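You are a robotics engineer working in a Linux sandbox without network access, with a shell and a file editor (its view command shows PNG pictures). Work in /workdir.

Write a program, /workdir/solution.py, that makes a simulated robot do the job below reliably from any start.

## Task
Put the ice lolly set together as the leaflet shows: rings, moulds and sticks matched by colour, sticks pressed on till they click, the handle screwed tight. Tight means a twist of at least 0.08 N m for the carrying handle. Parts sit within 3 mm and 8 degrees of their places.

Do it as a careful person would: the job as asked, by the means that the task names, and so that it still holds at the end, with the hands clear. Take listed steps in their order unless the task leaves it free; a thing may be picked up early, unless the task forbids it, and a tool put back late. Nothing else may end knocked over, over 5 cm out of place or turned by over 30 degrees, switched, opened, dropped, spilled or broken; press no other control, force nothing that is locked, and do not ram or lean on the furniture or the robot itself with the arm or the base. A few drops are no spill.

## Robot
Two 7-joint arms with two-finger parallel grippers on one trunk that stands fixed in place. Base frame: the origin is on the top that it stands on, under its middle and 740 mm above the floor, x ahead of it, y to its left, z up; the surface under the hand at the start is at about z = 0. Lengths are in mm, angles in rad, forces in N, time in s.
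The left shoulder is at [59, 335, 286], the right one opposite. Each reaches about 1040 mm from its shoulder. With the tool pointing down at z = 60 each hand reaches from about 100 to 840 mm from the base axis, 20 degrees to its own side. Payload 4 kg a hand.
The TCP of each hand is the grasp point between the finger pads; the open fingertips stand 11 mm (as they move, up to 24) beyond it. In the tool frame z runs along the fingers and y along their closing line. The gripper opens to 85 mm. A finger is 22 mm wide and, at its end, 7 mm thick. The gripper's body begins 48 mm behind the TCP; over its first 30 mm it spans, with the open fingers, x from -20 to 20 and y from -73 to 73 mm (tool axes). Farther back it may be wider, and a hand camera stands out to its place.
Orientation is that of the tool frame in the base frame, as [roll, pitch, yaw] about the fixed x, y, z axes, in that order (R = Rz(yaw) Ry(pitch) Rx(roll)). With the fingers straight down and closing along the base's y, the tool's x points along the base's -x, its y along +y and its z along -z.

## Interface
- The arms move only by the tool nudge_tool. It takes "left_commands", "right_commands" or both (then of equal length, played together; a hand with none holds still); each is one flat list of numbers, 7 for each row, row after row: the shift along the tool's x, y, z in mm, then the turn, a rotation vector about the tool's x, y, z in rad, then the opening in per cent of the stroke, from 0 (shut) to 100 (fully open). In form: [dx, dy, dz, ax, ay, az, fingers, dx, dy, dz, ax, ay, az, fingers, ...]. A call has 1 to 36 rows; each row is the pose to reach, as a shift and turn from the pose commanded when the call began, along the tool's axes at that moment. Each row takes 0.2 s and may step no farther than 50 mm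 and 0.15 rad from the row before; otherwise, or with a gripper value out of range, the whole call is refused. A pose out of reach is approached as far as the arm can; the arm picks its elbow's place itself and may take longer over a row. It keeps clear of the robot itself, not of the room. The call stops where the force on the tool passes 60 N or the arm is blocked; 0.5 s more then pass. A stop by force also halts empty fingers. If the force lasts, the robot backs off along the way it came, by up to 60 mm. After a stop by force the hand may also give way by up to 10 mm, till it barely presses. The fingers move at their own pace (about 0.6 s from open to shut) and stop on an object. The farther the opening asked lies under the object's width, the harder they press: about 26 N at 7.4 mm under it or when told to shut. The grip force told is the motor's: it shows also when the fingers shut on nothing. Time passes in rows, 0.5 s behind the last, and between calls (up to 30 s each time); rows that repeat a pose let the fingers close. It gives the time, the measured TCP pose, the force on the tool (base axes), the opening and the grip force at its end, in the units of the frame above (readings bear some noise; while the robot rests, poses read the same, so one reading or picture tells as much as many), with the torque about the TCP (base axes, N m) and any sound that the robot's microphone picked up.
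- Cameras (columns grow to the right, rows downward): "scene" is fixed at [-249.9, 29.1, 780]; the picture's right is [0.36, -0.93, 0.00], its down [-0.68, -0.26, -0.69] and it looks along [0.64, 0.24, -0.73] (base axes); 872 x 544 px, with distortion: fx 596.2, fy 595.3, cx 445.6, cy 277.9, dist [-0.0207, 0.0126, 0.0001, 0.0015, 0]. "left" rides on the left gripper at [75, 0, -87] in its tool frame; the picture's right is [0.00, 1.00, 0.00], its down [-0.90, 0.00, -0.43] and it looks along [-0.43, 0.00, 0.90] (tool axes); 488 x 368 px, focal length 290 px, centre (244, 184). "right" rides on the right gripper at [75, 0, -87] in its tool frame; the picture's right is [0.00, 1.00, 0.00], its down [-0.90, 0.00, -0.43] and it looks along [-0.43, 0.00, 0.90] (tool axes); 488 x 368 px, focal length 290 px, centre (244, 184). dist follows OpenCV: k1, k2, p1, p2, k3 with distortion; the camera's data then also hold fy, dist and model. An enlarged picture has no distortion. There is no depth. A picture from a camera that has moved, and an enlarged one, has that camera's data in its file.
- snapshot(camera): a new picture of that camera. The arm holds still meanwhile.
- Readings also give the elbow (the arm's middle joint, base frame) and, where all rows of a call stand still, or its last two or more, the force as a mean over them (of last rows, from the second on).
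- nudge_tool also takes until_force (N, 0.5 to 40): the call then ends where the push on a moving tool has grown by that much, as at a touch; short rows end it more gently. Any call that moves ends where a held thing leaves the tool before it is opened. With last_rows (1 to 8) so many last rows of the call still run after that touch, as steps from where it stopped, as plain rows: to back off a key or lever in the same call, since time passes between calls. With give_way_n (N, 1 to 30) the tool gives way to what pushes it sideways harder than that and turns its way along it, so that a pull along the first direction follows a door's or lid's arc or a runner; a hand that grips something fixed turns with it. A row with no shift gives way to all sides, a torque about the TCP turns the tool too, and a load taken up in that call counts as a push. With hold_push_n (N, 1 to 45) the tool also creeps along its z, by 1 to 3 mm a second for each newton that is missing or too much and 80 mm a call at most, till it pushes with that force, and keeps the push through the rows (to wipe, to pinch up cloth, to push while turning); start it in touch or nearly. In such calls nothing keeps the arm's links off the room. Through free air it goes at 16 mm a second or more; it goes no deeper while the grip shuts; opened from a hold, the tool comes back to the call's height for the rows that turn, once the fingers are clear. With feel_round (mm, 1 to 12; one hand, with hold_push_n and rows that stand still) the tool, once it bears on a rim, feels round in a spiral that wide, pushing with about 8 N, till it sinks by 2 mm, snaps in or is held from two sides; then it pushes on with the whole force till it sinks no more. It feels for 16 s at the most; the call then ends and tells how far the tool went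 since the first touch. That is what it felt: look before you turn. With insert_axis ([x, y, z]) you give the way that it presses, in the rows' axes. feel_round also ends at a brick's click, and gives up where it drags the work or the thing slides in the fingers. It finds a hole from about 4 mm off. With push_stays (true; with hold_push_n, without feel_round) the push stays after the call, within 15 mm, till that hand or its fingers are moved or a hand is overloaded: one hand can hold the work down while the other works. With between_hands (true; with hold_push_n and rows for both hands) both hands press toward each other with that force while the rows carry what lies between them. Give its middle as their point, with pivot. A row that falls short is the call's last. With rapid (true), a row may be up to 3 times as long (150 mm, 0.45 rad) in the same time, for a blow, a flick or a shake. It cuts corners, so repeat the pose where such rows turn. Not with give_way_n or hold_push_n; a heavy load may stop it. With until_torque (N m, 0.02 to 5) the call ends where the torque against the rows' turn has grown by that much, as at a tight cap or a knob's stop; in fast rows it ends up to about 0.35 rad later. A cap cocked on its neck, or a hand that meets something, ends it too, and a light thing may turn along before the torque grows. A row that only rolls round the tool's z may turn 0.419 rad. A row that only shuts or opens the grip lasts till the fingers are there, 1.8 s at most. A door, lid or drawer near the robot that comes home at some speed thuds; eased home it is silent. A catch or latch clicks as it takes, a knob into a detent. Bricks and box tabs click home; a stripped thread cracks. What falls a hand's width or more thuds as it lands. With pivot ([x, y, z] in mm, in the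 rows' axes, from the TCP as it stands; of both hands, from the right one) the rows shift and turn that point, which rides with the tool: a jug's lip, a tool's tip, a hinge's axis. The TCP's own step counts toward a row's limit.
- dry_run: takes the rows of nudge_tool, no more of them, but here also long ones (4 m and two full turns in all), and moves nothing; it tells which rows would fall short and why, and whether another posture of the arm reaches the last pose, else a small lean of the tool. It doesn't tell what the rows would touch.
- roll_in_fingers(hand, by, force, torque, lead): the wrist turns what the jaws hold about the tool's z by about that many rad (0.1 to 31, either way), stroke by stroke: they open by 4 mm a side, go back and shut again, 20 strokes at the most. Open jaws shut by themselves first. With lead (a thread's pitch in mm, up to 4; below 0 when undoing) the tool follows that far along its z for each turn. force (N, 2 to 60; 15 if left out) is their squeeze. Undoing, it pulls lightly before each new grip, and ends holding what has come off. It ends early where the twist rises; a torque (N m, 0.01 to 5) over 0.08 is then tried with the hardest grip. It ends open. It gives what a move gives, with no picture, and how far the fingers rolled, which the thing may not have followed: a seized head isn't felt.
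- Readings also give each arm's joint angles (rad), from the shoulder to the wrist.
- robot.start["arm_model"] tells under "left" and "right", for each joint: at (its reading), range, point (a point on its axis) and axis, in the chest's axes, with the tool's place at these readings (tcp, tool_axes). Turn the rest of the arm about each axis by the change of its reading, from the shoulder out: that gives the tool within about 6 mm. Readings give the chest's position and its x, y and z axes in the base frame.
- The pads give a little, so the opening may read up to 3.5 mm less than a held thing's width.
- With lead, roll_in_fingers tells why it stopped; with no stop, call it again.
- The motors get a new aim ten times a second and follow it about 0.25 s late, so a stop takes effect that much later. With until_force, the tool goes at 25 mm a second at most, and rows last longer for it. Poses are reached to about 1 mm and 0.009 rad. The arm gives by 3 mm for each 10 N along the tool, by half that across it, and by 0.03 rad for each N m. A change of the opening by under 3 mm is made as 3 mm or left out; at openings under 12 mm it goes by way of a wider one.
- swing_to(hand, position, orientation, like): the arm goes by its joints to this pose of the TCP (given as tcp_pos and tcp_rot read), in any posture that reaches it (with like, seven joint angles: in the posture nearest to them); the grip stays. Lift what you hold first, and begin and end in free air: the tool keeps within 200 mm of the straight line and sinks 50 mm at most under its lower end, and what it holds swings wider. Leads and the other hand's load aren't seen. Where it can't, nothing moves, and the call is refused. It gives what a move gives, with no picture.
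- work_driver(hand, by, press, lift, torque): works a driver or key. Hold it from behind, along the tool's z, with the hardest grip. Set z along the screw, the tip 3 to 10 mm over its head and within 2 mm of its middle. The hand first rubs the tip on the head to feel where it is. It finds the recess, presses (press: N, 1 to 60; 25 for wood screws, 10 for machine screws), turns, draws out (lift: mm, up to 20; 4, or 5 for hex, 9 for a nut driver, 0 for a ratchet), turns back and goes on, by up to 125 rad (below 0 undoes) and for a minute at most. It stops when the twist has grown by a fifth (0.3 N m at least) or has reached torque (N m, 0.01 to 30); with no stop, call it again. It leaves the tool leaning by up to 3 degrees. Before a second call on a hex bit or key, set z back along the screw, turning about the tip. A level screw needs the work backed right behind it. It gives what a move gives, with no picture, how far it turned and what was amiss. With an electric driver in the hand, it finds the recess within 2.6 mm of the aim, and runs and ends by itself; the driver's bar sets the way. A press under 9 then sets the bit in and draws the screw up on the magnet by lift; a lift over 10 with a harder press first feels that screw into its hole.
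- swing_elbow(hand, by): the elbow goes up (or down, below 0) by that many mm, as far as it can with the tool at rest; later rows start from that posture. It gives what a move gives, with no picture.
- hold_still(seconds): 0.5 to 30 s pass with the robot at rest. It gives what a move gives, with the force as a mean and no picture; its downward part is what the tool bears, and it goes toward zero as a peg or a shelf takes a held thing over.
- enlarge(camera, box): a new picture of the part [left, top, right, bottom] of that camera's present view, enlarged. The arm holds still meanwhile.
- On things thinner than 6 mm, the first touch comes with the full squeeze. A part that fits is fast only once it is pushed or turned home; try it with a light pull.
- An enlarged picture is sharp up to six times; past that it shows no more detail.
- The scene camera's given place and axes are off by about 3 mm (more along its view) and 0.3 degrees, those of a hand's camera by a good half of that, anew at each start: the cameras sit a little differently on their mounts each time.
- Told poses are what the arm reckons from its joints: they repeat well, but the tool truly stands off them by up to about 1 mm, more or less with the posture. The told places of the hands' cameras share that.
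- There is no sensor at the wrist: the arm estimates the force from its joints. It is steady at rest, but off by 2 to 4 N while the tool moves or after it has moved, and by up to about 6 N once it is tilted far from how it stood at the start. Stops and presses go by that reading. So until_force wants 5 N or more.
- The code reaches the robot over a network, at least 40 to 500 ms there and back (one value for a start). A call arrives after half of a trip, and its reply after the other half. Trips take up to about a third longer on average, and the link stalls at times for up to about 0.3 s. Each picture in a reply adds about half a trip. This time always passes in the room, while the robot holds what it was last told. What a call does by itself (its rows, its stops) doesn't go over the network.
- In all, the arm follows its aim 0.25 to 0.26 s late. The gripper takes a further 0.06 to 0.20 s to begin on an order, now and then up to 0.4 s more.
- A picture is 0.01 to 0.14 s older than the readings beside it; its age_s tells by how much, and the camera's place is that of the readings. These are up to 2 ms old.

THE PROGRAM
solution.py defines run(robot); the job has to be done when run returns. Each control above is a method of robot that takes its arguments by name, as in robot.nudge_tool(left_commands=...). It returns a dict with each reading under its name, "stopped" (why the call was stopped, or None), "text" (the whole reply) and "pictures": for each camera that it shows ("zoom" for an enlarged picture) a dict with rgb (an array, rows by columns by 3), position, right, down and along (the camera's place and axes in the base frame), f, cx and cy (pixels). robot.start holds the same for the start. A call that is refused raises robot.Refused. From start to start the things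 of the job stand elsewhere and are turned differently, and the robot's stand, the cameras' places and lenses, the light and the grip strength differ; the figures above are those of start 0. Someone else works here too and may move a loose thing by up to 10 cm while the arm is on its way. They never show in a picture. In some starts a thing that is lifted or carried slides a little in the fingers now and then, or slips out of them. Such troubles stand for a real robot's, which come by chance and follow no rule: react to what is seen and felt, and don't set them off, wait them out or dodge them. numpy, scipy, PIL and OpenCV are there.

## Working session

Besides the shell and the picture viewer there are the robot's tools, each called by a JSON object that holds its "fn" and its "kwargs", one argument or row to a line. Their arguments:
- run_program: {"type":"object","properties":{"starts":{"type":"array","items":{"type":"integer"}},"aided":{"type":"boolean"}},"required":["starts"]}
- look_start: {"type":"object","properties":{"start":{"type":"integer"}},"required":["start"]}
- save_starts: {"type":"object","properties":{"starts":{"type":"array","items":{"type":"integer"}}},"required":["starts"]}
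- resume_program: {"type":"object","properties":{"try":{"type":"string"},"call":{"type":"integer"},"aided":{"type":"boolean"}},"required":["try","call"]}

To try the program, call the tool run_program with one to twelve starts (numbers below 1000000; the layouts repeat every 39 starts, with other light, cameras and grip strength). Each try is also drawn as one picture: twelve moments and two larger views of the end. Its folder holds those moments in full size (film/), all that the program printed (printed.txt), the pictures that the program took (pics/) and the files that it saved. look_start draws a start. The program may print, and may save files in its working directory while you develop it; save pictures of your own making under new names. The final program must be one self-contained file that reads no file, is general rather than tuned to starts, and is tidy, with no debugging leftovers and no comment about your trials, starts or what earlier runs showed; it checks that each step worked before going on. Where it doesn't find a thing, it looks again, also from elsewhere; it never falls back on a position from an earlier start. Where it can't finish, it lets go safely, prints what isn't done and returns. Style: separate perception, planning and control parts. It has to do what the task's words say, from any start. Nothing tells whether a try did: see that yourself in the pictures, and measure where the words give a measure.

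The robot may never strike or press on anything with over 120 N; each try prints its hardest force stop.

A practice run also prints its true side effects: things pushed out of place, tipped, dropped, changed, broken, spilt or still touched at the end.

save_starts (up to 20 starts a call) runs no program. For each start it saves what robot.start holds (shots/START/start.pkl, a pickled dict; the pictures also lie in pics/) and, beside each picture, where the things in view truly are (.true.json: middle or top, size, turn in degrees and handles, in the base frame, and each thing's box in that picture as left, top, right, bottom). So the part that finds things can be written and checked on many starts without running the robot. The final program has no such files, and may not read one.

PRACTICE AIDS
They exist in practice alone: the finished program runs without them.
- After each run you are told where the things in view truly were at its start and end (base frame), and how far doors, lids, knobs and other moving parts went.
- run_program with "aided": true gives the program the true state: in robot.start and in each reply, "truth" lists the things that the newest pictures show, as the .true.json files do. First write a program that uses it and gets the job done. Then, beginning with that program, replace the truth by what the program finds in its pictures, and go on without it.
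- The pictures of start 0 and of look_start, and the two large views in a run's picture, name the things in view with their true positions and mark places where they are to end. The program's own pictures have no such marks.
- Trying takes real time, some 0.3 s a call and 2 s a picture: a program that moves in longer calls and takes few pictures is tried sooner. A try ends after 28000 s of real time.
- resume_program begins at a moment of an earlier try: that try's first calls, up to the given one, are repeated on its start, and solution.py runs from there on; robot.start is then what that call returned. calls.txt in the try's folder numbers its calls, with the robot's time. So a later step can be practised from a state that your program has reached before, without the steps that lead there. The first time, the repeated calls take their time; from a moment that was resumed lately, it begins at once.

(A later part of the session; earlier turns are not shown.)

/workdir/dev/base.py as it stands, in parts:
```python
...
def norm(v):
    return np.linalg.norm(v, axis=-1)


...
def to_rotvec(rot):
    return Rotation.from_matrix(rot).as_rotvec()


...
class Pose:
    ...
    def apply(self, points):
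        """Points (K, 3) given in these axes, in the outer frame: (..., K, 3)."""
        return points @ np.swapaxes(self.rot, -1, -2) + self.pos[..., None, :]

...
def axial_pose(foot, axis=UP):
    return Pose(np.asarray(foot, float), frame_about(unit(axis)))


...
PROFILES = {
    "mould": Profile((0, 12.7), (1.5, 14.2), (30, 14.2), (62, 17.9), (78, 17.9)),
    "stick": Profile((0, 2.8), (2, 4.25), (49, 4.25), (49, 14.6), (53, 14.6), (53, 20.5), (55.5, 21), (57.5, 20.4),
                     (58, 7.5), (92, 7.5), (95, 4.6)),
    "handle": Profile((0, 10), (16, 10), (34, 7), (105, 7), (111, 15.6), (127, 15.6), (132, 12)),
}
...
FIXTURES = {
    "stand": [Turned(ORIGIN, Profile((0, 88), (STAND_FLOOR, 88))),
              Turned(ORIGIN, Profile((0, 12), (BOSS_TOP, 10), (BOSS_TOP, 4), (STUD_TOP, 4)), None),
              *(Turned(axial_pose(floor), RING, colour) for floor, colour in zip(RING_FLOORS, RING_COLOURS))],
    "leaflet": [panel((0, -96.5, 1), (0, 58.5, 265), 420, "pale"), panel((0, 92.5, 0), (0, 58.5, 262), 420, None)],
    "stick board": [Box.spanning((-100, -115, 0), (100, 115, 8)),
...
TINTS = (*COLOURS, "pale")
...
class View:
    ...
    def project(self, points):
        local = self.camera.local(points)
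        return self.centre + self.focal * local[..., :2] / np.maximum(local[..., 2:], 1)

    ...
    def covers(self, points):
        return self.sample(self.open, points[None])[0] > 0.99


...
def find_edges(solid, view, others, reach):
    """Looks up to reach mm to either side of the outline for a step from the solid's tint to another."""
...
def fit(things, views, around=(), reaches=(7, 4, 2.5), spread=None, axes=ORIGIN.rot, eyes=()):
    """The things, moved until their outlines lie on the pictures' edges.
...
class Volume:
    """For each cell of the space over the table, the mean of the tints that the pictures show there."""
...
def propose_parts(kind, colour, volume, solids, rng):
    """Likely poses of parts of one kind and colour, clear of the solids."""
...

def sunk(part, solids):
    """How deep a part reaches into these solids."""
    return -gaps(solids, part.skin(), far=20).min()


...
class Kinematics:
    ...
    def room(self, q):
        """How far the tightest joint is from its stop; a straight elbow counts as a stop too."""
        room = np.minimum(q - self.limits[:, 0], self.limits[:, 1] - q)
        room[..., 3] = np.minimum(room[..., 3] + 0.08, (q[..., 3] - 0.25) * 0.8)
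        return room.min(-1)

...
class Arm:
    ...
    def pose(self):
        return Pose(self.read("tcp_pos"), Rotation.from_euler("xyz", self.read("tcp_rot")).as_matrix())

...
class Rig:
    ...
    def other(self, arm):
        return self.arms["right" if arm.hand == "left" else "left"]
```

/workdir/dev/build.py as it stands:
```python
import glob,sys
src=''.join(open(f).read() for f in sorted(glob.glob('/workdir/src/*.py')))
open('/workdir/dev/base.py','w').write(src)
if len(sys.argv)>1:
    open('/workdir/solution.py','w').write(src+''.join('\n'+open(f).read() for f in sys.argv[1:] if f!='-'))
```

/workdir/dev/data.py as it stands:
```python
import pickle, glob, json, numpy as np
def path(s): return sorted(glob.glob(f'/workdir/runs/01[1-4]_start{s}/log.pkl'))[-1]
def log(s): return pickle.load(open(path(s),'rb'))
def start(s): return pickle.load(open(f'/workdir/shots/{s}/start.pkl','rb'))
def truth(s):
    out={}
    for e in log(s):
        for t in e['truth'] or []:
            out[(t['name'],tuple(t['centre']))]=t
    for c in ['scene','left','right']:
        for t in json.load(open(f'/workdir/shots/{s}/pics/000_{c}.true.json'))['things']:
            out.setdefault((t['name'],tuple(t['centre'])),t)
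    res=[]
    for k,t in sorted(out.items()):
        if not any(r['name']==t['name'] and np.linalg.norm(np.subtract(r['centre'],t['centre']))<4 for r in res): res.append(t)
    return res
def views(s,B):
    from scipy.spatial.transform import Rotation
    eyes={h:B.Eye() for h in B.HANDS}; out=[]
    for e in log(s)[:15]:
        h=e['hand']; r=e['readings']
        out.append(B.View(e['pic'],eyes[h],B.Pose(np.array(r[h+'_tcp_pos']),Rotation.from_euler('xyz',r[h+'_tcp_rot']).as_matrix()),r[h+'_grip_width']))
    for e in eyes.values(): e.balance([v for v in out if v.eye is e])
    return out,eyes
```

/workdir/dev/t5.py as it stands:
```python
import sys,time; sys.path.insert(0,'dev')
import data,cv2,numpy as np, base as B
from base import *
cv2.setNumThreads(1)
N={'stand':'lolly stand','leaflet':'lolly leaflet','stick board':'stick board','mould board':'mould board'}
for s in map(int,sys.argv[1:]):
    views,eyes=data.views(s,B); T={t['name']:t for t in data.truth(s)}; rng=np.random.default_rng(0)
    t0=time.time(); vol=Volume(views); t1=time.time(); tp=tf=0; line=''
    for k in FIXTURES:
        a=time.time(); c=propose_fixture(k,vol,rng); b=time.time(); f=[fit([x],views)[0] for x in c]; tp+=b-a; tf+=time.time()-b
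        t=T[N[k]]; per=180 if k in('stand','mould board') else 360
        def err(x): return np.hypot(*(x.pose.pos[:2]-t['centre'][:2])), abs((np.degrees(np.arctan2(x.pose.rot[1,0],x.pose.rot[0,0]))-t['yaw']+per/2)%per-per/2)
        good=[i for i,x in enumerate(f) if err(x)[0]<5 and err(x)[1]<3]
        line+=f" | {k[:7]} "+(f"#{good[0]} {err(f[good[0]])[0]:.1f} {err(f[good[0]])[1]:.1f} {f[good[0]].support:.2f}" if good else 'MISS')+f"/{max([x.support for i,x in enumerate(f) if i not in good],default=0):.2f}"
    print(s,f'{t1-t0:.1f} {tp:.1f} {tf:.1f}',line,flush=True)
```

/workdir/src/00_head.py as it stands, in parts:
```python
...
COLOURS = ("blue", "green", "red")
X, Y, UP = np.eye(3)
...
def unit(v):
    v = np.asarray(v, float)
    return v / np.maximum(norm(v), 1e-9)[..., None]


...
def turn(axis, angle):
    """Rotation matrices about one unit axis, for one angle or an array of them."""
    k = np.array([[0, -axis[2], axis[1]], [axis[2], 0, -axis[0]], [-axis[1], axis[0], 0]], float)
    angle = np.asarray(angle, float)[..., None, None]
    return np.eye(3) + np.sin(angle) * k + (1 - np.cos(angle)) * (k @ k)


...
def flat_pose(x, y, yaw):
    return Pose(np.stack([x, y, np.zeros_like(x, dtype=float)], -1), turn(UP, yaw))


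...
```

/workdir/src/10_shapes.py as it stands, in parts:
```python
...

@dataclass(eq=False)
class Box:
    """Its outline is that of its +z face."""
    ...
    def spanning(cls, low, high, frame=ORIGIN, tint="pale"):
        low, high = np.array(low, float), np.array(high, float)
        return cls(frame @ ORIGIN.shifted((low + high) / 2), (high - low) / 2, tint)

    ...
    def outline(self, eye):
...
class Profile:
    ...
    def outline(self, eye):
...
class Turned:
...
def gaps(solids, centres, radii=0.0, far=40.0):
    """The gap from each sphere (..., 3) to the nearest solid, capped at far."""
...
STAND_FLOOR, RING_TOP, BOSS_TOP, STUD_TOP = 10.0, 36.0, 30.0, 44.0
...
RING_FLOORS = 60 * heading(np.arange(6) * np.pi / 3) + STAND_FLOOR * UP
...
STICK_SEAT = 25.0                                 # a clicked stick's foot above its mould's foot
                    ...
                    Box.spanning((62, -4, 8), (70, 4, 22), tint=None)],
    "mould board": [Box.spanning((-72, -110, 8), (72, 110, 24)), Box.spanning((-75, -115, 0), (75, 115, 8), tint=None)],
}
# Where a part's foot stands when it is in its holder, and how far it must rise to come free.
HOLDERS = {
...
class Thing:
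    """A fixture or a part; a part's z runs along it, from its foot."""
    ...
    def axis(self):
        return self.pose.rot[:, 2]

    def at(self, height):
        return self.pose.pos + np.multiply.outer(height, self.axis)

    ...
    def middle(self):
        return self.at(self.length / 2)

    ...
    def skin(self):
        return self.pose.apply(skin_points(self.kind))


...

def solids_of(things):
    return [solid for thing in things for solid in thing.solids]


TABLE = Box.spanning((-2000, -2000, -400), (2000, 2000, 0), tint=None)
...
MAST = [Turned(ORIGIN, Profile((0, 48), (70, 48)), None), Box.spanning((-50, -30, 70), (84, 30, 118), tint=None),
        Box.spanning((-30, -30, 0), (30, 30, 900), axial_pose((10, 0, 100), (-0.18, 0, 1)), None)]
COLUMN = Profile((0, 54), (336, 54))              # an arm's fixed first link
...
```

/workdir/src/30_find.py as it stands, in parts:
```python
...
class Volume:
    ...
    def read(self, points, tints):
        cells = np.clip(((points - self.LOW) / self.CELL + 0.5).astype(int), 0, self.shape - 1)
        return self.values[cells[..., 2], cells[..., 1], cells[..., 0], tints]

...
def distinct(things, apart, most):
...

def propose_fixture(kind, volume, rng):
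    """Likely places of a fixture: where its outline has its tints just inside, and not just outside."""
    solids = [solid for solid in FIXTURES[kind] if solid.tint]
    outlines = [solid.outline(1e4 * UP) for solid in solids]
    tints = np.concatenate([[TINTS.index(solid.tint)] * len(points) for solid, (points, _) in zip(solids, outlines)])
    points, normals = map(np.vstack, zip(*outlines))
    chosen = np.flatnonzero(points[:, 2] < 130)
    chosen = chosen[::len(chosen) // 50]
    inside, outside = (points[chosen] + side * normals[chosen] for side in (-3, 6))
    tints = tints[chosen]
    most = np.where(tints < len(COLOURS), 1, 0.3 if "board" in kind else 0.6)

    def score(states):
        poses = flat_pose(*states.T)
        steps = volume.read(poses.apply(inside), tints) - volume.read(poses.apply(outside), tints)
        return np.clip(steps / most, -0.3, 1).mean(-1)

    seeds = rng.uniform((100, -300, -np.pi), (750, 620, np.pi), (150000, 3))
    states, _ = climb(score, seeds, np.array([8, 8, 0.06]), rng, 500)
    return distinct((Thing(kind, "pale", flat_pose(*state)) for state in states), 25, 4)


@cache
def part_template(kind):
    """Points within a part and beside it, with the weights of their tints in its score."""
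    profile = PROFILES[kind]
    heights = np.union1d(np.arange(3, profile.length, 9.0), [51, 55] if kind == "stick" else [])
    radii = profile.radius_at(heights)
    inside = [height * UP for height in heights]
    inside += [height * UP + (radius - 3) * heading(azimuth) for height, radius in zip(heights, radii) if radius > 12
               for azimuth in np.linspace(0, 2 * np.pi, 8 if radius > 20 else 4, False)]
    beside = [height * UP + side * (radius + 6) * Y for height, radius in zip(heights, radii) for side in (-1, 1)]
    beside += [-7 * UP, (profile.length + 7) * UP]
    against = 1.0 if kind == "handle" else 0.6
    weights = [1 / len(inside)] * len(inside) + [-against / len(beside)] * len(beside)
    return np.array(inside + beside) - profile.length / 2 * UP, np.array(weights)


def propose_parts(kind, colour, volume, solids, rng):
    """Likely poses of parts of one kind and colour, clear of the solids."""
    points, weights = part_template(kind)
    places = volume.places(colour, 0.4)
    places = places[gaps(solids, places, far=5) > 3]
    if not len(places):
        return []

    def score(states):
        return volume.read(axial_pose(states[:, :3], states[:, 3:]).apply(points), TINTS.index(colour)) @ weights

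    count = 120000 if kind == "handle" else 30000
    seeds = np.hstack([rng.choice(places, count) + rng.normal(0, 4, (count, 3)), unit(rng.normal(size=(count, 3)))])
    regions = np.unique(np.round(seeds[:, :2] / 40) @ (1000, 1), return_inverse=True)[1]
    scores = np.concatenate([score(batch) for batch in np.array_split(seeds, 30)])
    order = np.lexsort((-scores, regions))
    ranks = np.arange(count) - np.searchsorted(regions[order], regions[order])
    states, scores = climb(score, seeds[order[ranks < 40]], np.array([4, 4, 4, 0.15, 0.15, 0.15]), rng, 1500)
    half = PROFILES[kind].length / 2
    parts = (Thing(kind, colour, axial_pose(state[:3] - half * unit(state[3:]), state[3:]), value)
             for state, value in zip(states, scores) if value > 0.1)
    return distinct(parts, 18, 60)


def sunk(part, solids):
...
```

```bash
cd /workdir && python3 - <<'E'
s=open('src/30_find.py').read()
a=s.index('def propose_fixture'); b=s.index('@cache\ndef part_template')
s=s[:a]+'''def propose_fixture(kind, volume):
    """Likely places of a fixture: where its outline has its tints just inside, and not just outside."""
    probes = []
    for solid in FIXTURES[kind]:
        if solid.tint:
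            points, normals = solid.outline(1e4 * UP)
            step = 1.0 if solid.tint in COLOURS else 0.3 if "board" in kind else 0.6
            probes += [(point - 3 * normal, point + 5 * normal, TINTS.index(solid.tint), step)
                       for point, normal in zip(points, normals) if point[2] < 150]
    inside, outside, tints, steps = map(np.array, zip(*probes[::len(probes) // 70]))
    border, (width, height) = 60, volume.shape[:2]
    layer = cache(lambda z, tint: np.pad(volume.values[z, ..., tint], border, "edge"))
    best, yaws = np.zeros((2, height, width), np.float32)
    for yaw in np.arange(0, 2 * np.pi, np.radians(2 if kind == "leaflet" else 3)):
        cells = np.round(np.array([inside, outside]) @ turn(UP, yaw).T / volume.CELL).astype(int) + (border, border, 0)
        score = np.zeros_like(best)
        for (x, y, z), (u, v, _), tint, step in zip(*cells, tints, steps):
            rise = layer(z, tint)[y:y + height, x:x + width] - layer(z, tint)[v:v + height, u:u + width]
            score += np.clip(rise / np.float32(step), -0.3, 1)
        yaws[score > best] = yaw
        best = np.maximum(best, score)
    peaks = np.argwhere(best == ndimage.maximum_filter(best, 7))
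    peaks = sorted(peaks, key=lambda peak: -best[tuple(peak)])[:3]
    return [Thing(kind, "pale", flat_pose(*(volume.LOW[:2] + volume.CELL * np.array([x, y])), yaws[y, x]),
                  best[y, x] / len(tints)) for y, x in peaks]


'''+s[b:]
open('src/30_find.py','w').write(s)
s=open('dev/t5.py').read()
s=s.replace("propose_fixture(k,vol,rng)","propose_fixture(k,vol)").replace("{f[good[0]].support:.2f}\" if","p{c[good[0]].support:.2f}/{max([x.support for i,x in enumerate(c) if i not in good],default=0):.2f} s{f[good[0]].support:.2f}\" if").replace("{k[:7]} ","")
open('dev/t5.py','w').write(s)
E
python3 dev/build.py; export OMP_NUM_THREADS=1 OPENBLAS_NUM_THREADS=1; (python3 dev/t5.py $(seq 0 2 38) > v/a.txt &  python3 dev/t5.py $(seq 1 2 38) > v/b.txt; wait); sort -n v/a.txt v/b.txt
```

```text
0 3.8 5.1 4.6  | #0 0.3 0.0 p0.66/0.12 s0.89/0.19 | #0 0.6 0.1 p0.84/0.52 s0.61/0.44 | #0 1.2 0.0 p0.52/0.40 s0.69/0.47 | #0 1.0 0.0 p0.74/0.46 s0.78/0.35
1 3.3 4.8 5.2  | #0 1.0 0.1 p0.56/0.11 s0.51/0.14 | #0 1.3 0.5 p0.80/0.48 s0.64/0.35 | #0 4.2 0.2 p0.44/0.33 s0.45/0.33 | #0 2.8 0.4 p0.55/0.42 s0.46/0.35
2 3.0 4.8 4.5  | #0 2.1 0.2 p0.50/0.11 s0.47/0.14 | #0 1.1 0.8 p0.66/0.38 s0.49/0.28 | #0 1.6 0.1 p0.46/0.31 s0.48/0.22 | #0 1.8 0.3 p0.53/0.45 s0.50/0.38
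3 3.4 5.2 4.3  | #0 2.1 0.2 p0.58/0.11 s0.83/0.15 | #0 2.7 1.0 p0.77/0.45 s0.66/0.46 | #0 1.3 0.1 p0.37/0.35 s0.61/0.30 | #0 2.2 0.0 p0.71/0.54 s0.73/0.26
4 2.8 4.8 4.3  | #0 1.6 0.4 p0.67/0.13 s0.86/0.18 | #0 2.6 0.5 p0.81/0.51 s0.73/0.48 | #0 1.2 0.1 p0.43/0.32 s0.60/0.39 | #0 1.0 0.3 p0.60/0.44 s0.66/0.25
5 3.6 5.3 4.9  | #0 1.5 0.1 p0.67/0.12 s0.87/0.17 | #0 2.2 0.3 p0.84/0.52 s0.86/0.57 | #0 1.8 0.0 p0.52/0.34 s0.60/0.37 | #0 2.5 0.2 p0.69/0.48 s0.70/0.41
6 2.7 5.4 5.0  | #0 0.9 0.3 p0.63/0.13 s0.78/0.18 | #0 3.2 0.0 p0.78/0.52 s0.74/0.50 | #0 0.8 0.2 p0.48/0.34 s0.62/0.42 | #0 0.3 0.0 p0.70/0.48 s0.68/0.47
7 2.5 4.5 4.3  | #0 1.4 0.1 p0.64/0.11 s0.84/0.17 | #0 3.9 0.5 p0.84/0.53 s0.64/0.45 | #0 1.4 0.1 p0.50/0.33 s0.67/0.45 | #0 2.5 0.1 p0.57/0.41 s0.69/0.37
8 3.3 4.8 5.1  | #0 0.8 0.2 p0.66/0.13 s0.81/0.17 | #0 1.7 0.4 p0.83/0.51 s0.82/0.52 | #0 2.1 0.2 p0.55/0.39 s0.72/0.50 | #0 1.7 0.0 p0.67/0.48 s0.79/0.27
9 3.0 5.1 4.1  | #0 1.0 0.0 p0.60/0.13 s0.76/0.16 | #0 0.6 0.6 p0.59/0.40 s0.47/0.36 | #0 2.6 0.1 p0.48/0.32 s0.59/0.41 | #0 0.7 0.2 p0.66/0.45 s0.79/0.37
10 3.6 5.8 5.5  | #0 0.5 0.0 p0.68/0.12 s0.85/0.17 | #0 1.4 0.3 p0.80/0.56 s0.70/0.49 | #0 1.6 0.1 p0.58/0.35 s0.70/0.46 | #0 0.6 0.2 p0.67/0.50 s0.81/0.32
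11 3.4 5.8 5.5  | #0 2.1 0.4 p0.58/0.11 s0.72/0.16 | #0 2.3 0.5 p0.65/0.41 s0.55/0.32 | #0 2.1 0.1 p0.33/0.30 s0.49/0.28 | #0 1.4 0.1 p0.45/0.43 s0.46/0.25
12 3.2 4.7 4.2  | #0 0.9 0.1 p0.61/0.12 s0.76/0.11 | #0 2.7 0.6 p0.87/0.56 s0.74/0.58 | #0 1.2 0.1 p0.54/0.40 s0.57/0.41 | #0 0.7 0.1 p0.63/0.45 s0.68/0.32
13 2.9 4.7 4.2  | #0 3.4 0.1 p0.54/0.11 s0.54/0.14 | #0 2.7 0.2 p0.65/0.46 s0.54/0.35 | #0 2.3 0.3 p0.47/0.40 s0.55/0.40 | #0 2.2 0.1 p0.50/0.43 s0.52/0.25
14 2.5 5.7 6.0  | #0 0.9 0.2 p0.66/0.11 s0.87/0.17 | #0 1.7 0.6 p0.87/0.55 s0.83/0.60 | #0 0.5 0.1 p0.46/0.31 s0.65/0.42 | #0 0.8 0.6 p0.56/0.50 s0.74/0.27
15 2.8 5.8 5.8  | #0 0.8 0.1 p0.63/0.11 s0.85/0.18 | #0 1.2 0.7 p0.81/0.47 s0.67/0.43 | #0 1.5 0.6 p0.46/0.30 s0.71/0.46 | #0 0.8 0.0 p0.57/0.47 s0.79/0.24
16 3.8 5.4 4.2  | #0 3.0 0.1 p0.52/0.13 s0.52/0.20 | #0 1.6 0.6 p0.67/0.41 s0.52/0.32 | #0 1.2 0.2 p0.40/0.39 s0.44/0.27 | MISS/0.28
17 3.6 6.0 5.4  | #0 0.8 0.1 p0.64/0.11 s0.72/0.14 | #0 3.3 0.2 p0.80/0.51 s0.68/0.52 | #0 2.1 0.4 p0.54/0.34 s0.58/0.41 | #0 0.7 0.3 p0.54/0.41 s0.62/0.34
18 2.8 4.7 3.6  | #0 1.0 0.3 p0.55/0.12 s0.70/0.15 | #0 3.8 0.6 p0.84/0.47 s0.72/0.55 | #0 1.0 0.0 p0.32/0.32 s0.59/0.28 | #0 1.4 0.1 p0.72/0.51 s0.48/0.35
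19 3.0 5.0 3.6  | #0 1.3 0.3 p0.55/0.11 s0.65/0.14 | #0 3.2 0.4 p0.63/0.44 s0.55/0.38 | #0 1.9 0.2 p0.39/0.34 s0.56/0.32 | #1 2.7 0.8 p0.41/0.41 s0.56/0.36
20 2.7 5.4 5.3  | #0 2.0 0.5 p0.61/0.13 s0.71/0.17 | #0 1.4 0.3 p0.82/0.56 s0.91/0.58 | #0 1.5 0.2 p0.45/0.34 s0.63/0.42 | #0 1.2 0.3 p0.60/0.46 s0.60/0.24
21 3.6 5.6 4.2  | #0 1.0 0.1 p0.61/0.12 s0.77/0.16 | MISS/0.58 | #0 1.0 0.3 p0.52/0.34 s0.57/0.37 | #0 0.6 0.2 p0.51/0.48 s0.69/0.28
22 2.9 5.1 4.3  | #0 0.6 0.2 p0.66/0.12 s0.85/0.15 | #0 2.2 0.2 p0.90/0.55 s0.84/0.59 | #0 2.1 0.5 p0.50/0.35 s0.60/0.42 | #0 0.5 0.1 p0.67/0.44 s0.74/0.26
23 3.2 4.7 4.7  | #0 0.5 0.4 p0.60/0.11 s0.72/0.14 | #0 2.6 0.6 p0.71/0.50 s0.56/0.37 | #0 0.3 0.1 p0.40/0.29 s0.53/0.33 | #0 0.4 0.0 p0.59/0.45 s0.72/0.39
24 3.1 5.4 5.0  | #0 0.9 0.1 p0.63/0.12 s0.74/0.16 | #0 2.3 0.3 p0.79/0.48 s0.57/0.39 | #0 0.3 0.2 p0.47/0.33 s0.56/0.37 | #0 1.2 0.0 p0.65/0.42 s0.76/0.49
25 2.5 5.5 5.1  | #0 0.4 0.1 p0.56/0.12 s0.62/0.16 | #0 2.8 0.6 p0.77/0.56 s0.59/0.40 | #0 0.7 0.3 p0.48/0.35 s0.54/0.37 | #0 2.9 0.1 p0.64/0.49 s0.71/0.26
26 2.6 5.0 4.8  | #0 1.0 0.4 p0.62/0.13 s0.80/0.19 | #0 1.8 0.1 p0.84/0.51 s0.72/0.53 | #0 2.0 0.1 p0.52/0.38 s0.61/0.43 | #0 0.2 0.2 p0.59/0.52 s0.73/0.28
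27 2.6 5.4 3.9  | #0 1.5 0.1 p0.60/0.12 s0.74/0.12 | #0 1.8 0.9 p0.88/0.52 s0.67/0.52 | #0 0.4 0.0 p0.40/0.36 s0.54/0.28 | #0 1.5 0.1 p0.60/0.53 s0.57/0.28
28 3.3 4.4 4.7  | #0 1.5 0.2 p0.62/0.11 s0.83/0.18 | #0 0.9 0.1 p0.78/0.51 s0.67/0.46 | #0 1.9 0.0 p0.61/0.40 s0.71/0.48 | #0 0.4 0.1 p0.69/0.46 s0.71/0.51
29 2.6 4.4 3.0  | #0 2.4 0.5 p0.61/0.11 s0.66/0.11 | #0 4.0 0.9 p0.72/0.42 s0.65/0.40 | #0 0.4 0.3 p0.41/0.39 s0.50/0.25 | #0 2.4 0.2 p0.58/0.46 s0.54/0.42
30 2.9 5.0 4.3  | #0 2.2 0.2 p0.57/0.14 s0.71/0.19 | #0 1.3 0.2 p0.80/0.50 s0.60/0.34 | #0 0.8 0.1 p0.45/0.34 s0.58/0.25 | #0 1.3 0.1 p0.68/0.52 s0.66/0.35
31 2.9 4.8 4.4  | #0 2.4 0.7 p0.54/0.11 s0.57/0.10 | #0 0.8 0.2 p0.81/0.51 s0.68/0.50 | #0 1.9 0.2 p0.48/0.33 s0.44/0.35 | #0 3.7 0.1 p0.56/0.42 s0.50/0.30
32 2.5 5.0 3.9  | #0 1.8 0.1 p0.64/0.12 s0.76/0.16 | #0 2.5 0.3 p0.87/0.53 s0.66/0.55 | #0 1.0 0.0 p0.55/0.40 s0.62/0.39 | #0 1.1 0.6 p0.60/0.48 s0.59/0.35
33 2.6 5.0 4.9  | #0 2.0 0.1 p0.58/0.13 s0.64/0.17 | #0 2.8 0.1 p0.74/0.48 s0.63/0.43 | #0 0.7 0.1 p0.36/0.33 s0.53/0.29 | #0 2.4 0.0 p0.56/0.50 s0.65/0.25
34 2.8 4.4 4.0  | #0 1.9 0.1 p0.62/0.11 s0.89/0.18 | #0 2.4 0.4 p0.74/0.50 s0.62/0.41 | #0 1.2 0.5 p0.50/0.33 s0.70/0.45 | #0 0.6 0.0 p0.65/0.51 s0.75/0.37
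35 2.7 4.8 4.1  | #0 1.1 0.0 p0.60/0.13 s0.66/0.18 | #0 4.0 0.2 p0.82/0.49 s0.64/0.45 | #0 1.4 0.3 p0.54/0.38 s0.50/0.32 | #0 0.8 0.0 p0.66/0.51 s0.61/0.27
36 2.5 4.4 4.0  | #0 1.9 0.1 p0.59/0.13 s0.67/0.15 | #0 2.1 0.5 p0.73/0.45 s0.55/0.42 | #0 2.4 0.0 p0.40/0.32 s0.53/0.24 | #0 1.5 0.4 p0.54/0.52 s0.57/0.43
37 2.5 4.4 4.1  | #0 3.0 0.3 p0.60/0.11 s0.65/0.13 | #0 1.6 0.2 p0.73/0.46 s0.62/0.37 | #0 2.2 0.0 p0.50/0.30 s0.64/0.32 | #0 3.6 0.2 p0.51/0.43 s0.44/0.28
38 2.8 4.4 3.6  | #0 3.1 0.3 p0.59/0.11 s0.59/0.12 | #0 0.8 0.3 p0.86/0.52 s0.69/0.44 | #0 4.6 0.0 p0.48/0.34 s0.51/0.38 | #0 4.2 0.1 p0.50/0.49 s0.43/0.32
```

```bash
cd /workdir && python3 - <<'E'
s=open('src/10_shapes.py').read()
s=s.replace('Box.spanning((-75, -115, 0), (75, 115, 8), tint=None)]','Box.spanning((-75, -115, 0), (75, 115, 8))]')
open('src/10_shapes.py','w').write(s)
s=open('src/30_find.py').read()
s=s.replace("def propose_fixture(kind, volume):","def propose_fixture(kind, volume, taken):")
s=s.replace('''    peaks = sorted(peaks, key=lambda peak: -best[tuple(peak)])[:3]
    return [Thing(kind, "pale", flat_pose(*(volume.LOW[:2] + volume.CELL * np.array([x, y])), yaws[y, x]),
                  best[y, x] / len(tints)) for y, x in peaks]
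''','''    peaks = sorted(peaks, key=lambda peak: -best[tuple(peak)])[:60]
    things = [Thing(kind, "pale", flat_pose(*(volume.LOW[:2] + volume.CELL * np.array([x, y])), yaws[y, x]),
                    best[y, x] / len(tints)) for y, x in peaks]
    return [thing for thing in things if gaps(taken, thing.pose.apply(inside * 0.85 + UP)).min() > 0][:4]
''')
s=s[:s.index('def sunk(')]
s+='''def find_fixtures(views, eyes):
    """The fixtures that the pictures show, by kind. The stand, found first, sets the cameras' mounts right."""
    volume, found = Volume(views), {}
    for kind in FIXTURES:
        taken, best, merit = solids_of(found.values()), None, 0.0
        for guess in propose_fixture(kind, volume, taken):
            if guess.support + 0.65 > merit:
                thing, = fit([guess], views, taken, reaches=(10, 7, 4, 2.5))
                if guess.support + thing.support > merit and thing.support > 0.3:
                    best, merit = thing, guess.support + thing.support
        if best:
            found[kind], = fit([best], views, taken, reaches=(4, 2.5), eyes=eyes if kind == "stand" else ())
    return found


def rivals(a, b):
    """Whether two parts claim the same room; a stick may stand in a mould, and a part on the stand."""
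    if {a.kind, b.kind} == {"mould", "stick"}:
        mould, stick = (a, b) if a.kind == "mould" else (b, a)
        if mould.axis @ stick.axis > 0.9 and norm(stick.at(53) - mould.at(mould.length)) < 14:
            return False
    return any((gaps(one.solids, other.skin(), far=1) < -1.5).mean() > 0.06 for one, other in ((a, b), (b, a)))


def pick_out(candidates):
    """The best borne-out parts, no more than the set has of each, and no two in the same room."""
    parts = []
    for part in sorted(candidates, key=lambda part: -part.support):
        wanted = sum(other.name == part.name for other in parts) < (1 if part.kind == "handle" else 2)
        if wanted and part.support > 0.3 and not any(rivals(part, other) for other in parts):
            parts.append(part)
    return parts


def find_parts(views, fixtures, solids):
    """The parts that the pictures show, among these fixtures and other solids."""
    volume, rng = Volume(views, fixtures), np.random.default_rng(0)
    solids, candidates = [*solids, *solids_of(fixtures)], []
    for kind, colour in [*itertools.product(("mould", "stick"), COLOURS), ("handle", "pale")]:
        tries = 10
        for guess in propose_parts(kind, colour, volume, solids, rng):
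            sure = [part for part in pick_out(candidates) if part.support > 0.65]
            if not tries or sum(part.name == guess.name for part in sure) == (1 if kind == "handle" else 2):
                break
            if (gaps(solids, guess.skin(), far=1) < -5).mean() < 0.3 and not any(rivals(guess, part) for part in sure):
                candidates += fit([guess], views, solids + solids_of(sure), reaches=(9, 6, 4, 2.5))
                tries -= 1
    return pick_out(candidates), candidates
'''
open('src/30_find.py','w').write(s)
E
cat > dev/t6.py <<'E'
import sys,time,pickle; sys.path.insert(0,'dev')
import data,cv2,numpy as np, base as B
from base import *
cv2.setNumThreads(1)
N={'stand':'lolly stand','leaflet':'lolly leaflet','stick board':'stick board','mould board':'mould board','mould':'lolly mould','stick':'lolly stick','handle':'carrying handle'}
robot=[TABLE,*MAST]+[Turned(axial_pose((59,y,0)),COLUMN,None) for y in (335,-335)]
for s in map(int,sys.argv[1:]):
    views,eyes=data.views(s,B); TT=data.truth(s); T={t['name']:t for t in TT}
    t0=time.time(); fx=find_fixtures(views,list(eyes.values())); t1=time.time()
    parts,cands=find_parts(views,list(fx.values()),robot); t2=time.time()
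    th=fit([*fx.values(),*parts],views,robot[1:],reaches=(3,2),eyes=list(eyes.values())); t3=time.time()
    pickle.dump((th,[e.mount for e in eyes.values()]),open(f'v/world{s}.pkl','wb'))
    line=' '.join(f"{np.hypot(*(x.pose.pos[:2]-T[N[x.kind]]['centre'][:2])):.1f}/{x.support:.2f}" for x in th[:len(fx)])
    def err(p): return min(norm(p.middle-t['centre']) for t in TT if t['name']==N[p.kind])
    ps=th[len(fx):]; e=np.array([err(p) for p in ps])
    bad=[f'{p.name}{p.middle.round()} e{x:.0f} s{p.support:.2f}' for p,x in zip(ps,e) if x>3.5]
    miss=[(t['name'],t['centre'],t['tilt']) for t in TT if t['name'] in('lolly mould','lolly stick','carrying handle') and min(norm(p.middle-t['centre']) for p in ps)>3.5]
    print(s,f'{t1-t0:.0f}+{t2-t1:.0f}+{t3-t2:.0f}s',line,f'| {len(ps)}/{len(cands)} e{np.median(e):.1f} min{min(p.support for p in ps):.2f} false{max([p.support for p in cands if err(p)>8],default=0):.2f}',*bad,*miss,flush=True)
E
python3 dev/build.py; export OMP_NUM_THREADS=1 OPENBLAS_NUM_THREADS=1; (python3 dev/t6.py 0 2 16 21 > v/a.txt &  python3 dev/t6.py 9 12 35 38 > v/b.txt; wait); sort -n v/a.txt v/b.txt
```

```text
0 11+15+4s 0.4/0.91 1.6/0.74 1.2/0.83 1.1/0.77 | 13/20 e1.2 min0.65 false0.72 blue stick[199. 102.  76.] e17 s0.72 handle[483. 137.   7.] e333 s0.65 ('carrying handle', [167.0, 30.0, 17.0], 91) ('lolly stick', [202.0, 102.0, 59.0], 0)
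2 10+11+3s 0.4/0.91 1.5/0.76 1.1/0.85 0.4/0.80 | 13/15 e0.8 min0.67 false0.64
9 10+14+4s 0.5/0.91 1.4/0.69 2.0/0.80 0.8/0.75 | 13/23 e1.5 min0.69 false0.69 blue stick[250. 153.  75.] e16 s0.71 handle[482. 116.   8.] e347 s0.69 ('carrying handle', [145.0, 32.0, 18.0], 83) ('lolly stick', [251.0, 152.0, 59.0], 0)
12 10+12+3s 0.8/0.91 1.7/0.80 0.8/0.84 0.1/0.78 | 13/16 e1.1 min0.66 false0.36
16 11+17+3s 0.9/0.91 0.5/0.82 0.8/0.81 0.9/0.82 | 12/33 e1.5 min0.65 false0.68 handle[544. 182.   8.] e361 s0.73 green stick[236. 238.  75.] e16 s0.67 red stick[187. 188.  74.] e15 s0.67 ('carrying handle', [201.0, 70.0, 20.0], 86) ('lolly stick', [187.0, 187.0, 59.0], 0) ('lolly stick', [237.0, 138.0, 59.0], 0) ('lolly stick', [237.0, 237.0, 59.0], 0)
21 12+15+3s 0.7/0.92 4.3/0.73 1.2/0.81 1.0/0.78 | 13/22 e1.9 min0.65 false0.66 red mould[602. 430.  44.] e4 s0.87 blue mould[653. 382.  43.] e5 s0.75 handle[674. 223.   9.] e495 s0.65 blue mould[655. 482.  44.] e5 s0.67 ('carrying handle', [210.0, 51.0, 18.0], 83) ('lolly mould', [600.0, 431.0, 47.0], 0) ('lolly mould', [650.0, 381.0, 47.0], 0) ('lolly mould', [651.0, 481.0, 47.0], 0)
35 10+17+4s 0.4/0.90 2.1/0.80 1.8/0.78 0.6/0.76 | 13/24 e1.8 min0.62 false0.67 red stick[151. 149.  72.] e13 s0.69 handle[501. 113.   5.] e364 s0.62 ('carrying handle', [137.0, 108.0, 22.0], 87) ('lolly stick', [152.0, 152.0, 59.0], 0)
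38 12+21+3s 1.9/0.92 1.4/0.85 2.7/0.80 1.6/0.75 | 12/34 e2.2 min0.64 false0.67 handle[579. 195.   9.] e460 s0.67 blue mould[547. 449.  47.] e4 s0.70 red stick[153. 153.  74.] e15 s0.64 ('carrying handle', [132.0, 87.0, 21.0], 87) ('lolly mould', [545.0, 446.0, 47.0], 0) ('lolly stick', [152.0, 152.0, 59.0], 0) ('lolly stick', [251.0, 152.0, 59.0], 0)
```

```bash
cd /workdir && cat > dev/t7.py <<'E'
import sys,time,pickle; sys.path.insert(0,'dev')
import data,cv2,numpy as np, base as B
from base import *
np.set_printoptions(precision=1,suppress=True,linewidth=200)
N={'stand':'lolly stand','leaflet':'lolly leaflet','stick board':'stick board','mould board':'mould board','mould':'lolly mould','stick':'lolly stick','handle':'carrying handle'}
for s in map(int,sys.argv[1:]):
    views,eyes=data.views(s,B); TT=data.truth(s); th,m=pickle.load(open(f'v/world{s}.pkl','rb'))
    for e,x in zip(eyes.values(),m): e.mount=x
    def ev(p):
        d=[p.middle-t['centre'] for t in TT if t['name']==N[p.kind]]; d=np.array(d)*(1,1,p.kind in PROFILES); return d[norm(d).argmin()]
    th=[t for t in th if norm(ev(t))<8]
    for it in range(3):
        print(s,[(e.mount.pos,1000*to_rotvec(e.mount.rot)) for e in eyes.values()],'mean',np.mean([ev(t) for t in th],0),'sd',np.std([ev(t) for t in th],0))
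        th=fit(th,views,reaches=(3,2),eyes=list(eyes.values()))
    print(*[f'{t.kind[:2]}{ev(t)}' for t in th])
    for k in ('stand','mould','stick'):
      for c in ('pale',*COLOURS):
        o=[]
        for t in th:
            if t.kind==k:
                for so in t.solids:
                    if so.tint==c:
                        for v in views:
                            e=find_edges(so,v,solids_of(th),2.5)
                            if e: o+=list(e.offsets[e.contrasts>.4])
        if o: print(k,c,f'{np.median(o):.2f}±{np.median(np.abs(o-np.median(o)))*1.5:.2f}',end='; ')
    print()
E
python3 dev/t7.py 21 38 12
```

```text
21 [(array([ 0.4, -0.2, -1.7]), array([ 1.7, -1.2, -1.4])), (array([-0.1, -2.5,  2.7]), array([0.3, 0. , 6.2]))] mean [ 1.6  0.5 -0.9] sd [1.2 0.7 1.4]
21 [(array([ 0.4, -0.3, -1.7]), array([ 1.4, -1.3, -1.4])), (array([-0.1, -2.4,  2.7]), array([0.3, 0.1, 6.2]))] mean [ 1.6  0.5 -0.9] sd [1.2 0.7 1.4]
21 [(array([ 0.4, -0.4, -1.7]), array([ 1.2, -1.3, -1.4])), (array([-0.1, -2.4,  2.7]), array([0.3, 0. , 6.2]))] mean [ 1.6  0.5 -0.9] sd [1.2 0.7 1.4]
st[ 0.7  0.1 -0. ] le[ 4.   1.4 -0. ] st[ 1.   0.7 -0. ] mo[ 1.  0. -0.] mo[ 1.9  0.1 -1.6] st[ 0.5  0.2 -0.5] st[ 0.3  1.1 -0.8] st[0.7 0.5 1.2] st[1.  0.4 0.1] mo[ 2.2 -1.  -2.8] st[ 0.7  0.5 -0.2] mo[ 1.4  0.7 -2.5] st[ 0.4  1.5 -0. ] mo[ 1.8 -0.5 -0.7] mo[ 3.3  0.7 -3.8] mo[ 4.1  1.5 -3.2]
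stand pale -0.42±0.64; stand blue -0.37±0.56; stand green -0.31±0.55; stand red -0.43±0.52; mould blue -0.60±0.90; mould green -0.22±0.83; mould red -0.33±0.85; stick blue -0.27±0.84; stick green -0.15±0.74; stick red -0.41±0.76; 
38 [(array([1.3, 0.2, 1.1]), array([-4.2,  0.9, -3.1])), (array([-1.3, -1.5,  2.8]), array([1.8, 3.7, 3.6]))] mean [ 1.1  1.6 -0.5] sd [0.5 0.6 0.6]
38 [(array([1.6, 0. , 1.2]), array([-4.5,  0.4, -3.3])), (array([-1.4, -1.6,  2.9]), array([1.7, 3.9, 3.6]))] mean [ 1.1  1.5 -0.5] sd [0.4 0.5 0.6]
38 [(array([ 1.6, -0. ,  1.2]), array([-4.6,  0.3, -3.3])), (array([-1.4, -1.7,  2.9]), array([1.6, 3.9, 3.7]))] mean [ 1.1  1.5 -0.5] sd [0.4 0.5 0.6]
st[ 0.7  1.7 -0. ] le[ 0.8  1.2 -0. ] st[ 1.   2.5 -0. ] mo[ 0.6  1.5 -0. ] mo[ 0.9  2.4 -0.6] st[ 0.9  0.5 -1.5] mo[ 0.9  1.3 -0.6] mo[ 0.9  1.5 -1.5] mo[1.7 1.4 0.1] st[ 0.8  0.9 -0.7] st[ 1.5  1.4 -1.8] st[ 0.7  2.  -0.7] mo[ 1.5  1.3 -0.5] mo[1.7 1.3 0.1]
stand pale -0.73±0.83; stand blue 0.03±0.32; stand green 0.06±0.36; stand red 0.03±0.34; mould blue -0.36±0.78; mould green -0.04±0.86; mould red -0.11±0.78; stick blue -0.20±0.64; stick green -0.01±0.72; stick red -0.19±0.67; 
12 [(array([-0.5,  0.4,  1.2]), array([-1.4,  0.7, -0.3])), (array([-0.8, -1.4,  2.5]), array([ 1. , -3.3,  1.9]))] mean [-0.3  0.1 -0.6] sd [0.7 0.4 0.8]
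12 [(array([-0.6,  0.4,  1.2]), array([-1.3,  0.8, -0.3])), (array([-0.8, -1.4,  2.4]), array([ 1. , -3.3,  1.8]))] mean [-0.3  0.1 -0.6] sd [0.7 0.4 0.8]
12 [(array([-0.6,  0.5,  1.2]), array([-1.3,  0.8, -0.3])), (array([-0.8, -1.5,  2.4]), array([ 0.9, -3.3,  1.8]))] mean [-0.3  0.1 -0.6] sd [0.7 0.4 0.8]
st[-0.8 -0.1 -0. ] le[ 1.6  0.7 -0. ] st[-0.6  0.5 -0. ] mo[-0.   0.1 -0. ] st[-0.8  0.8 -0.7] mo[-0.1  0.3 -0.5] ha[-0.9 -0.5 -0.2] st[-1.1  0.6 -1.1] st[-1.5  0.1 -0.6] mo[-0.2 -0.  -0.6] mo[-0.   0.5 -0.6] mo[ 0.4  0.4 -0.4] st[-1.   0.  -0.6] st[-0.5 -0.4 -1.1] st[-0.4 -0.6  0.2] mo[ 0.5 -0.1 -3.3] mo[-0.4 -0.1 -0.2]
stand pale -0.68±0.67; stand blue 0.11±0.29; stand green 0.15±0.36; stand red 0.11±0.34; mould blue -0.58±0.96; mould green -0.09±0.78; mould red 0.00±0.75; stick blue -0.18±0.55; stick green -0.12±0.65; stick red -0.16±0.57; 
```

```bash
cd /workdir && python3 - <<'E'
s=open('src/10_shapes.py').read()
a=s.index("# Where a part's foot stands when"); b=s.index("@dataclass(eq=False)\nclass Thing")
s=s[:a]+'''# The holes and pegs that hold a part upright: where its foot stands, and how far it must rise to come free.
SOCKETS = {
    ("mould", "mould board"): (np.array([(x, y, 8) for x in (-36, 36) for y in (-70, 0, 70)], float), 16.0),
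    ("stick", "stick board"): (np.array([(x, y, 11) for x in (-70, 0) for y in (-70, 0, 70)], float), 49.0),
    ("handle", "stick board"): (np.array([(66, 0, 8)], float), 14.0),
    ("mould", "stand"): (RING_FLOORS, RING_TOP - STAND_FLOOR),
    ("stick", "stand"): (RING_FLOORS + STICK_SEAT * UP, 53.0),
    ("handle", "stand"): (np.array([BOSS_TOP * UP]), STUD_TOP - BOSS_TOP),
}


'''+s[b:]
s=s.replace('''def solids_of(things):''','''def sockets(kind, fixture):
    return fixture.pose.apply(SOCKETS.get((kind, fixture.kind), [np.zeros((0, 3))])[0])


def holder_of(part, fixtures):
    """The fixture in whose socket a part stands, or None."""
    for fixture in fixtures:
        if part.axis[2] > 0.93 and (norm((sockets(part.kind, fixture) - part.pose.pos) * (1, 1, 0.6)) < 8).any():
            return fixture
    return None


def solids_of(things):''')
open('src/10_shapes.py','w').write(s)
s=open('src/30_find.py').read()
s=s.replace("def propose_parts(kind, colour, volume, solids, rng):\n    \"\"\"Likely poses of parts of one kind and colour, clear of the solids.\"\"\"","def propose_parts(kind, colour, volume, fixtures, solids, rng):\n    \"\"\"Likely poses of parts of one kind and colour: first those in the fixtures' sockets, then the loose ones.\"\"\"")
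s=s.replace('''    half = PROFILES[kind].length / 2
    parts = (Thing(kind, colour, axial_pose(state[:3] - half * unit(state[3:]), state[3:]), value)
             for state, value in zip(states, scores) if value > 0.1)
    return distinct(parts, 18, 60)
''','''    half = PROFILES[kind].length / 2
    upright = np.array([(*(foot + half * UP), *UP) for fixture in fixtures for foot in sockets(kind, fixture)])
    likely = [*(upright[score(upright) > 0.6 * scores[0]] if len(upright) else []), *states[scores > 0.1]]
    return distinct((Thing(kind, colour, axial_pose(state[:3] - half * unit(state[3:]), state[3:]))
                     for state in likely), 18, 60)
''')
s=s[:s.index('def find_parts(')]+'''def sunk(part, fixtures, solids):
    """How deep a part that stands in no socket reaches into the solids."""
    return 0.0 if holder_of(part, fixtures) else -gaps(solids, part.skin(), far=1).min()


def find_parts(views, fixtures, solids):
    """The parts that the pictures show, among these fixtures and other solids."""
    volume, rng = Volume(views, fixtures), np.random.default_rng(0)
    solids, candidates = [*solids, *solids_of(fixtures)], []
    for kind, colour in [*itertools.product(("mould", "stick"), COLOURS), ("handle", "pale")]:
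        tries = 10
        for guess in propose_parts(kind, colour, volume, fixtures, solids, rng):
            sure = [part for part in pick_out(candidates) if part.support > 0.65]
            if not tries or sum(part.name == guess.name for part in sure) == (1 if kind == "handle" else 2):
                break
            if sunk(guess, fixtures, solids) < 13 and not any(rivals(guess, part) for part in sure):
                part, = fit([guess], views, solids + solids_of(sure), reaches=(9, 6, 4, 2.5))
                candidates += [part] * bool(sunk(part, fixtures, solids) < 5)
                tries -= 1
    return pick_out(candidates), candidates
'''
open('src/30_find.py','w').write(s)
s=open('dev/t6.py').read()
s=s.replace("x>3.5","x>5").replace(">3.5]",">5]").replace("""line=' '.join(f"{np.hypot(*(x.pose.pos[:2]-T[N[x.kind]]['centre'][:2])):.1f}/{x.support:.2f}" for x in th[:len(fx)])""","""line=' '.join(f"{np.hypot(*(x.pose.pos[:2]-T[N[x.kind]]['centre'][:2])):.0f}" for x in th[:len(fx)])""").replace("f'{t1-t0:.0f}+{t2-t1:.0f}+{t3-t2:.0f}s'","f'{t3-t0:.0f}s'")
open('dev/t6.py','w').write(s)
E
python3 dev/build.py; export OMP_NUM_THREADS=1 OPENBLAS_NUM_THREADS=1; (python3 dev/t6.py $(seq 0 2 38) > v/a.txt &  python3 dev/t6.py $(seq 1 2 38) > v/b.txt; wait); sort -n v/a.txt v/b.txt
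```

```text
Still running in the background as job /tmp/bash_jobs.1000/5d72623cdd00 (pid 2871).
```

```bash
cat /tmp/bash_jobs.1000/5d72623cdd00/stdout /tmp/bash_jobs.1000/5d72623cdd00/stderr
```

```text
0 33s 0 2 1 1 | 13/13 e1.1 min0.70 false0.00
1 36s 1 1 1 1 | 13/21 e1.2 min0.66 false0.71 green stick[280.  93.  73.] e16 s0.73 ('lolly stick', [279.0, 95.0, 57.0], 8)
2 34s 0 2 1 0 | 13/13 e0.8 min0.68 false0.00
3 37s 2 2 2 2 | 13/17 e1.8 min0.63 false0.72 green stick[ 388. -158.   73.] e15 s0.72 ('lolly stick', [387.0, -158.0, 58.0], 4)
4 42s 1 1 1 1 | 12/12 e2.0 min0.71 false0.00 ('carrying handle', [185.0, 21.0, 22.0], 87)
5 40s 2 2 1 2 | 12/12 e2.4 min0.69 false0.00 ('carrying handle', [84.0, 56.0, 74.0], 0)
6 41s 1 2 1 1 | 12/13 e2.2 min0.68 false0.00 ('carrying handle', [136.0, 111.0, 21.0], 87)
7 34s 2 3 1 3 | 13/13 e2.7 min0.72 false0.00
8 39s 1 1 1 1 | 13/19 e1.3 min0.65 false0.45
9 40s 1 2 2 1 | 13/15 e1.1 min0.72 false0.61
10 36s 0 1 1 1 | 13/19 e1.9 min0.59 false0.65
11 40s 1 2 2 1 | 13/20 e2.7 min0.45 false0.43 handle[421. 106.  19.] e311 s0.45 ('carrying handle', [132.0, -9.0, 18.0], 83)
12 36s 1 2 1 0 | 13/14 e1.1 min0.66 false0.26
13 40s 1 3 1 1 | 13/19 e2.1 min0.64 false0.61 handle[561. 202.   9.] e406 s0.64 ('carrying handle', [187.0, 46.0, 21.0], 87)
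14 44s 1 1 1 1 | 12/19 e2.4 min0.65 false0.42 ('carrying handle', [188.0, 41.0, 22.0], 87)
15 39s 1 1 1 1 | 13/21 e1.5 min0.58 false0.60 blue mould[  44. -158.  113.] e708 s0.58 ('lolly mould', [545.0, 517.0, 47.0], 0)
16 39s 1 1 1 1 | 12/13 e1.2 min0.65 false0.00 ('carrying handle', [201.0, 70.0, 20.0], 86)
17 40s 1 3 2 1 | 12/12 e1.9 min0.68 false0.00 ('carrying handle', [95.0, 70.0, 18.0], 83)
18 35s 1 2 1 1 | 13/16 e1.5 min0.59 false0.37
19 41s 2 2 2 2 | 12/18 e1.9 min0.68 false0.41 ('carrying handle', [190.0, 149.0, 17.0], 91) ('lolly mould', [616.0, 517.0, 47.0], 0)
20 33s 1 2 1 1 | 13/13 e1.7 min0.65 false0.46 handle[614. 304.   8.] e570 s0.65 ('carrying handle', [107.0, 46.0, 22.0], 87)
21 29s 1 4 1 1 | 13/17 e1.9 min0.65 false0.66 blue mould[653. 382.  43.] e5 s0.75 handle[674. 223.   9.] e495 s0.65 blue mould[655. 482.  44.] e5 s0.67 ('carrying handle', [210.0, 51.0, 18.0], 83) ('lolly mould', [650.0, 381.0, 47.0], 0) ('lolly mould', [651.0, 481.0, 47.0], 0)
22 29s 1 2 1 1 | 13/19 e1.1 min0.61 false0.45
23 30s 1 3 1 0 | 13/19 e2.1 min0.66 false0.59
24 37s 1 1 2 1 | 13/20 e2.2 min0.61 false0.56 handle[539. 189.   9.] e389 s0.61 ('carrying handle', [183.0, 34.0, 22.0], 87)
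25 40s 1 3 1 2 | 12/15 e1.8 min0.49 false0.46 blue mould[543. 444.  63.] e16 s0.49 ('carrying handle', [123.0, 84.0, 21.0], 87) ('lolly mould', [545.0, 446.0, 47.0], 0)
26 39s 1 1 2 0 | 12/12 e1.3 min0.69 false0.00 ('carrying handle', [166.0, 25.0, 17.0], 91)
27 35s 1 1 1 1 | 13/19 e1.2 min0.66 false0.46
28 45s 1 2 2 1 | 13/20 e1.4 min0.67 false0.60
29 42s 0 3 1 0 | 13/16 e1.0 min0.63 false0.32
30 41s 1 0 0 0 | 11/11 e1.1 min0.87 false0.00 ('carrying handle', [156.0, 91.0, 22.0], 87) ('lolly mould', [545.0, 517.0, 47.0], 0)
31 44s 1 2 1 1 | 12/18 e1.7 min0.67 false0.45 ('carrying handle', [155.0, 56.0, 74.0], 0)
32 38s 1 1 1 2 | 13/16 e2.7 min0.68 false0.65 handle[654. 230.   8.] e446 s0.68 ('carrying handle', [222.0, 120.0, 22.0], 87)
33 40s 1 1 1 1 | 12/12 e1.6 min0.69 false0.00 ('carrying handle', [82.0, 49.0, 14.0], 87)
34 43s 2 1 2 1 | 13/14 e1.7 min0.64 false0.61 handle[430.  76.   8.] e316 s0.64 ('carrying handle', [116.0, 45.0, 22.0], 87)
35 42s 0 2 2 1 | 12/12 e1.8 min0.73 false0.00 ('carrying handle', [137.0, 108.0, 22.0], 87)
36 39s 1 2 1 1 | 12/12 e1.2 min0.72 false0.00 ('carrying handle', [99.0, 50.0, 22.0], 87)
37 42s 1 1 2 1 | 13/13 e1.9 min0.61 false0.58 handle[514. 190.   9.] e389 s0.61 ('carrying handle', [155.0, 56.0, 74.0], 0)
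38 39s 2 1 3 2 | 12/17 e2.1 min0.69 false0.36 ('carrying handle', [132.0, 87.0, 21.0], 87)
```

```bash
cd /workdir && cat > dev/t8.py <<'E'
import sys,time,pickle; sys.path.insert(0,'dev')
import data,cv2,numpy as np, base as B
from base import *
rows=[]
for s,P in ((30,(545,517,47)),(15,(545,517,47)),(25,(545,446,47))):
    views,eyes=data.views(s,B); r=[];r2=[]
    for v in views:
        if v.covers(np.array([P],float))[0]:
            c=tuple(v.project(np.array(P,float)).astype('f4'))
            r.append(cv2.resize(cv2.getRectSubPix(v.rgb,(90,90),c),(180,180))[...,::-1]); r2.append(cv2.resize(cv2.getRectSubPix(v.tints[...,:3].copy(),(90,90),c),(180,180))*255)
    for x in (r,r2): rows.append(np.hstack((x+[x[0]*0]*10)[:10]))
cv2.imwrite('v/m.png',np.vstack(rows))
E
python3 dev/t8.py
```

```text
[ WARN:0@1.227] global loadsave.cpp:1063 imwrite_ Unsupported depth image for selected encoder is fallbacked to CV_8U.
```

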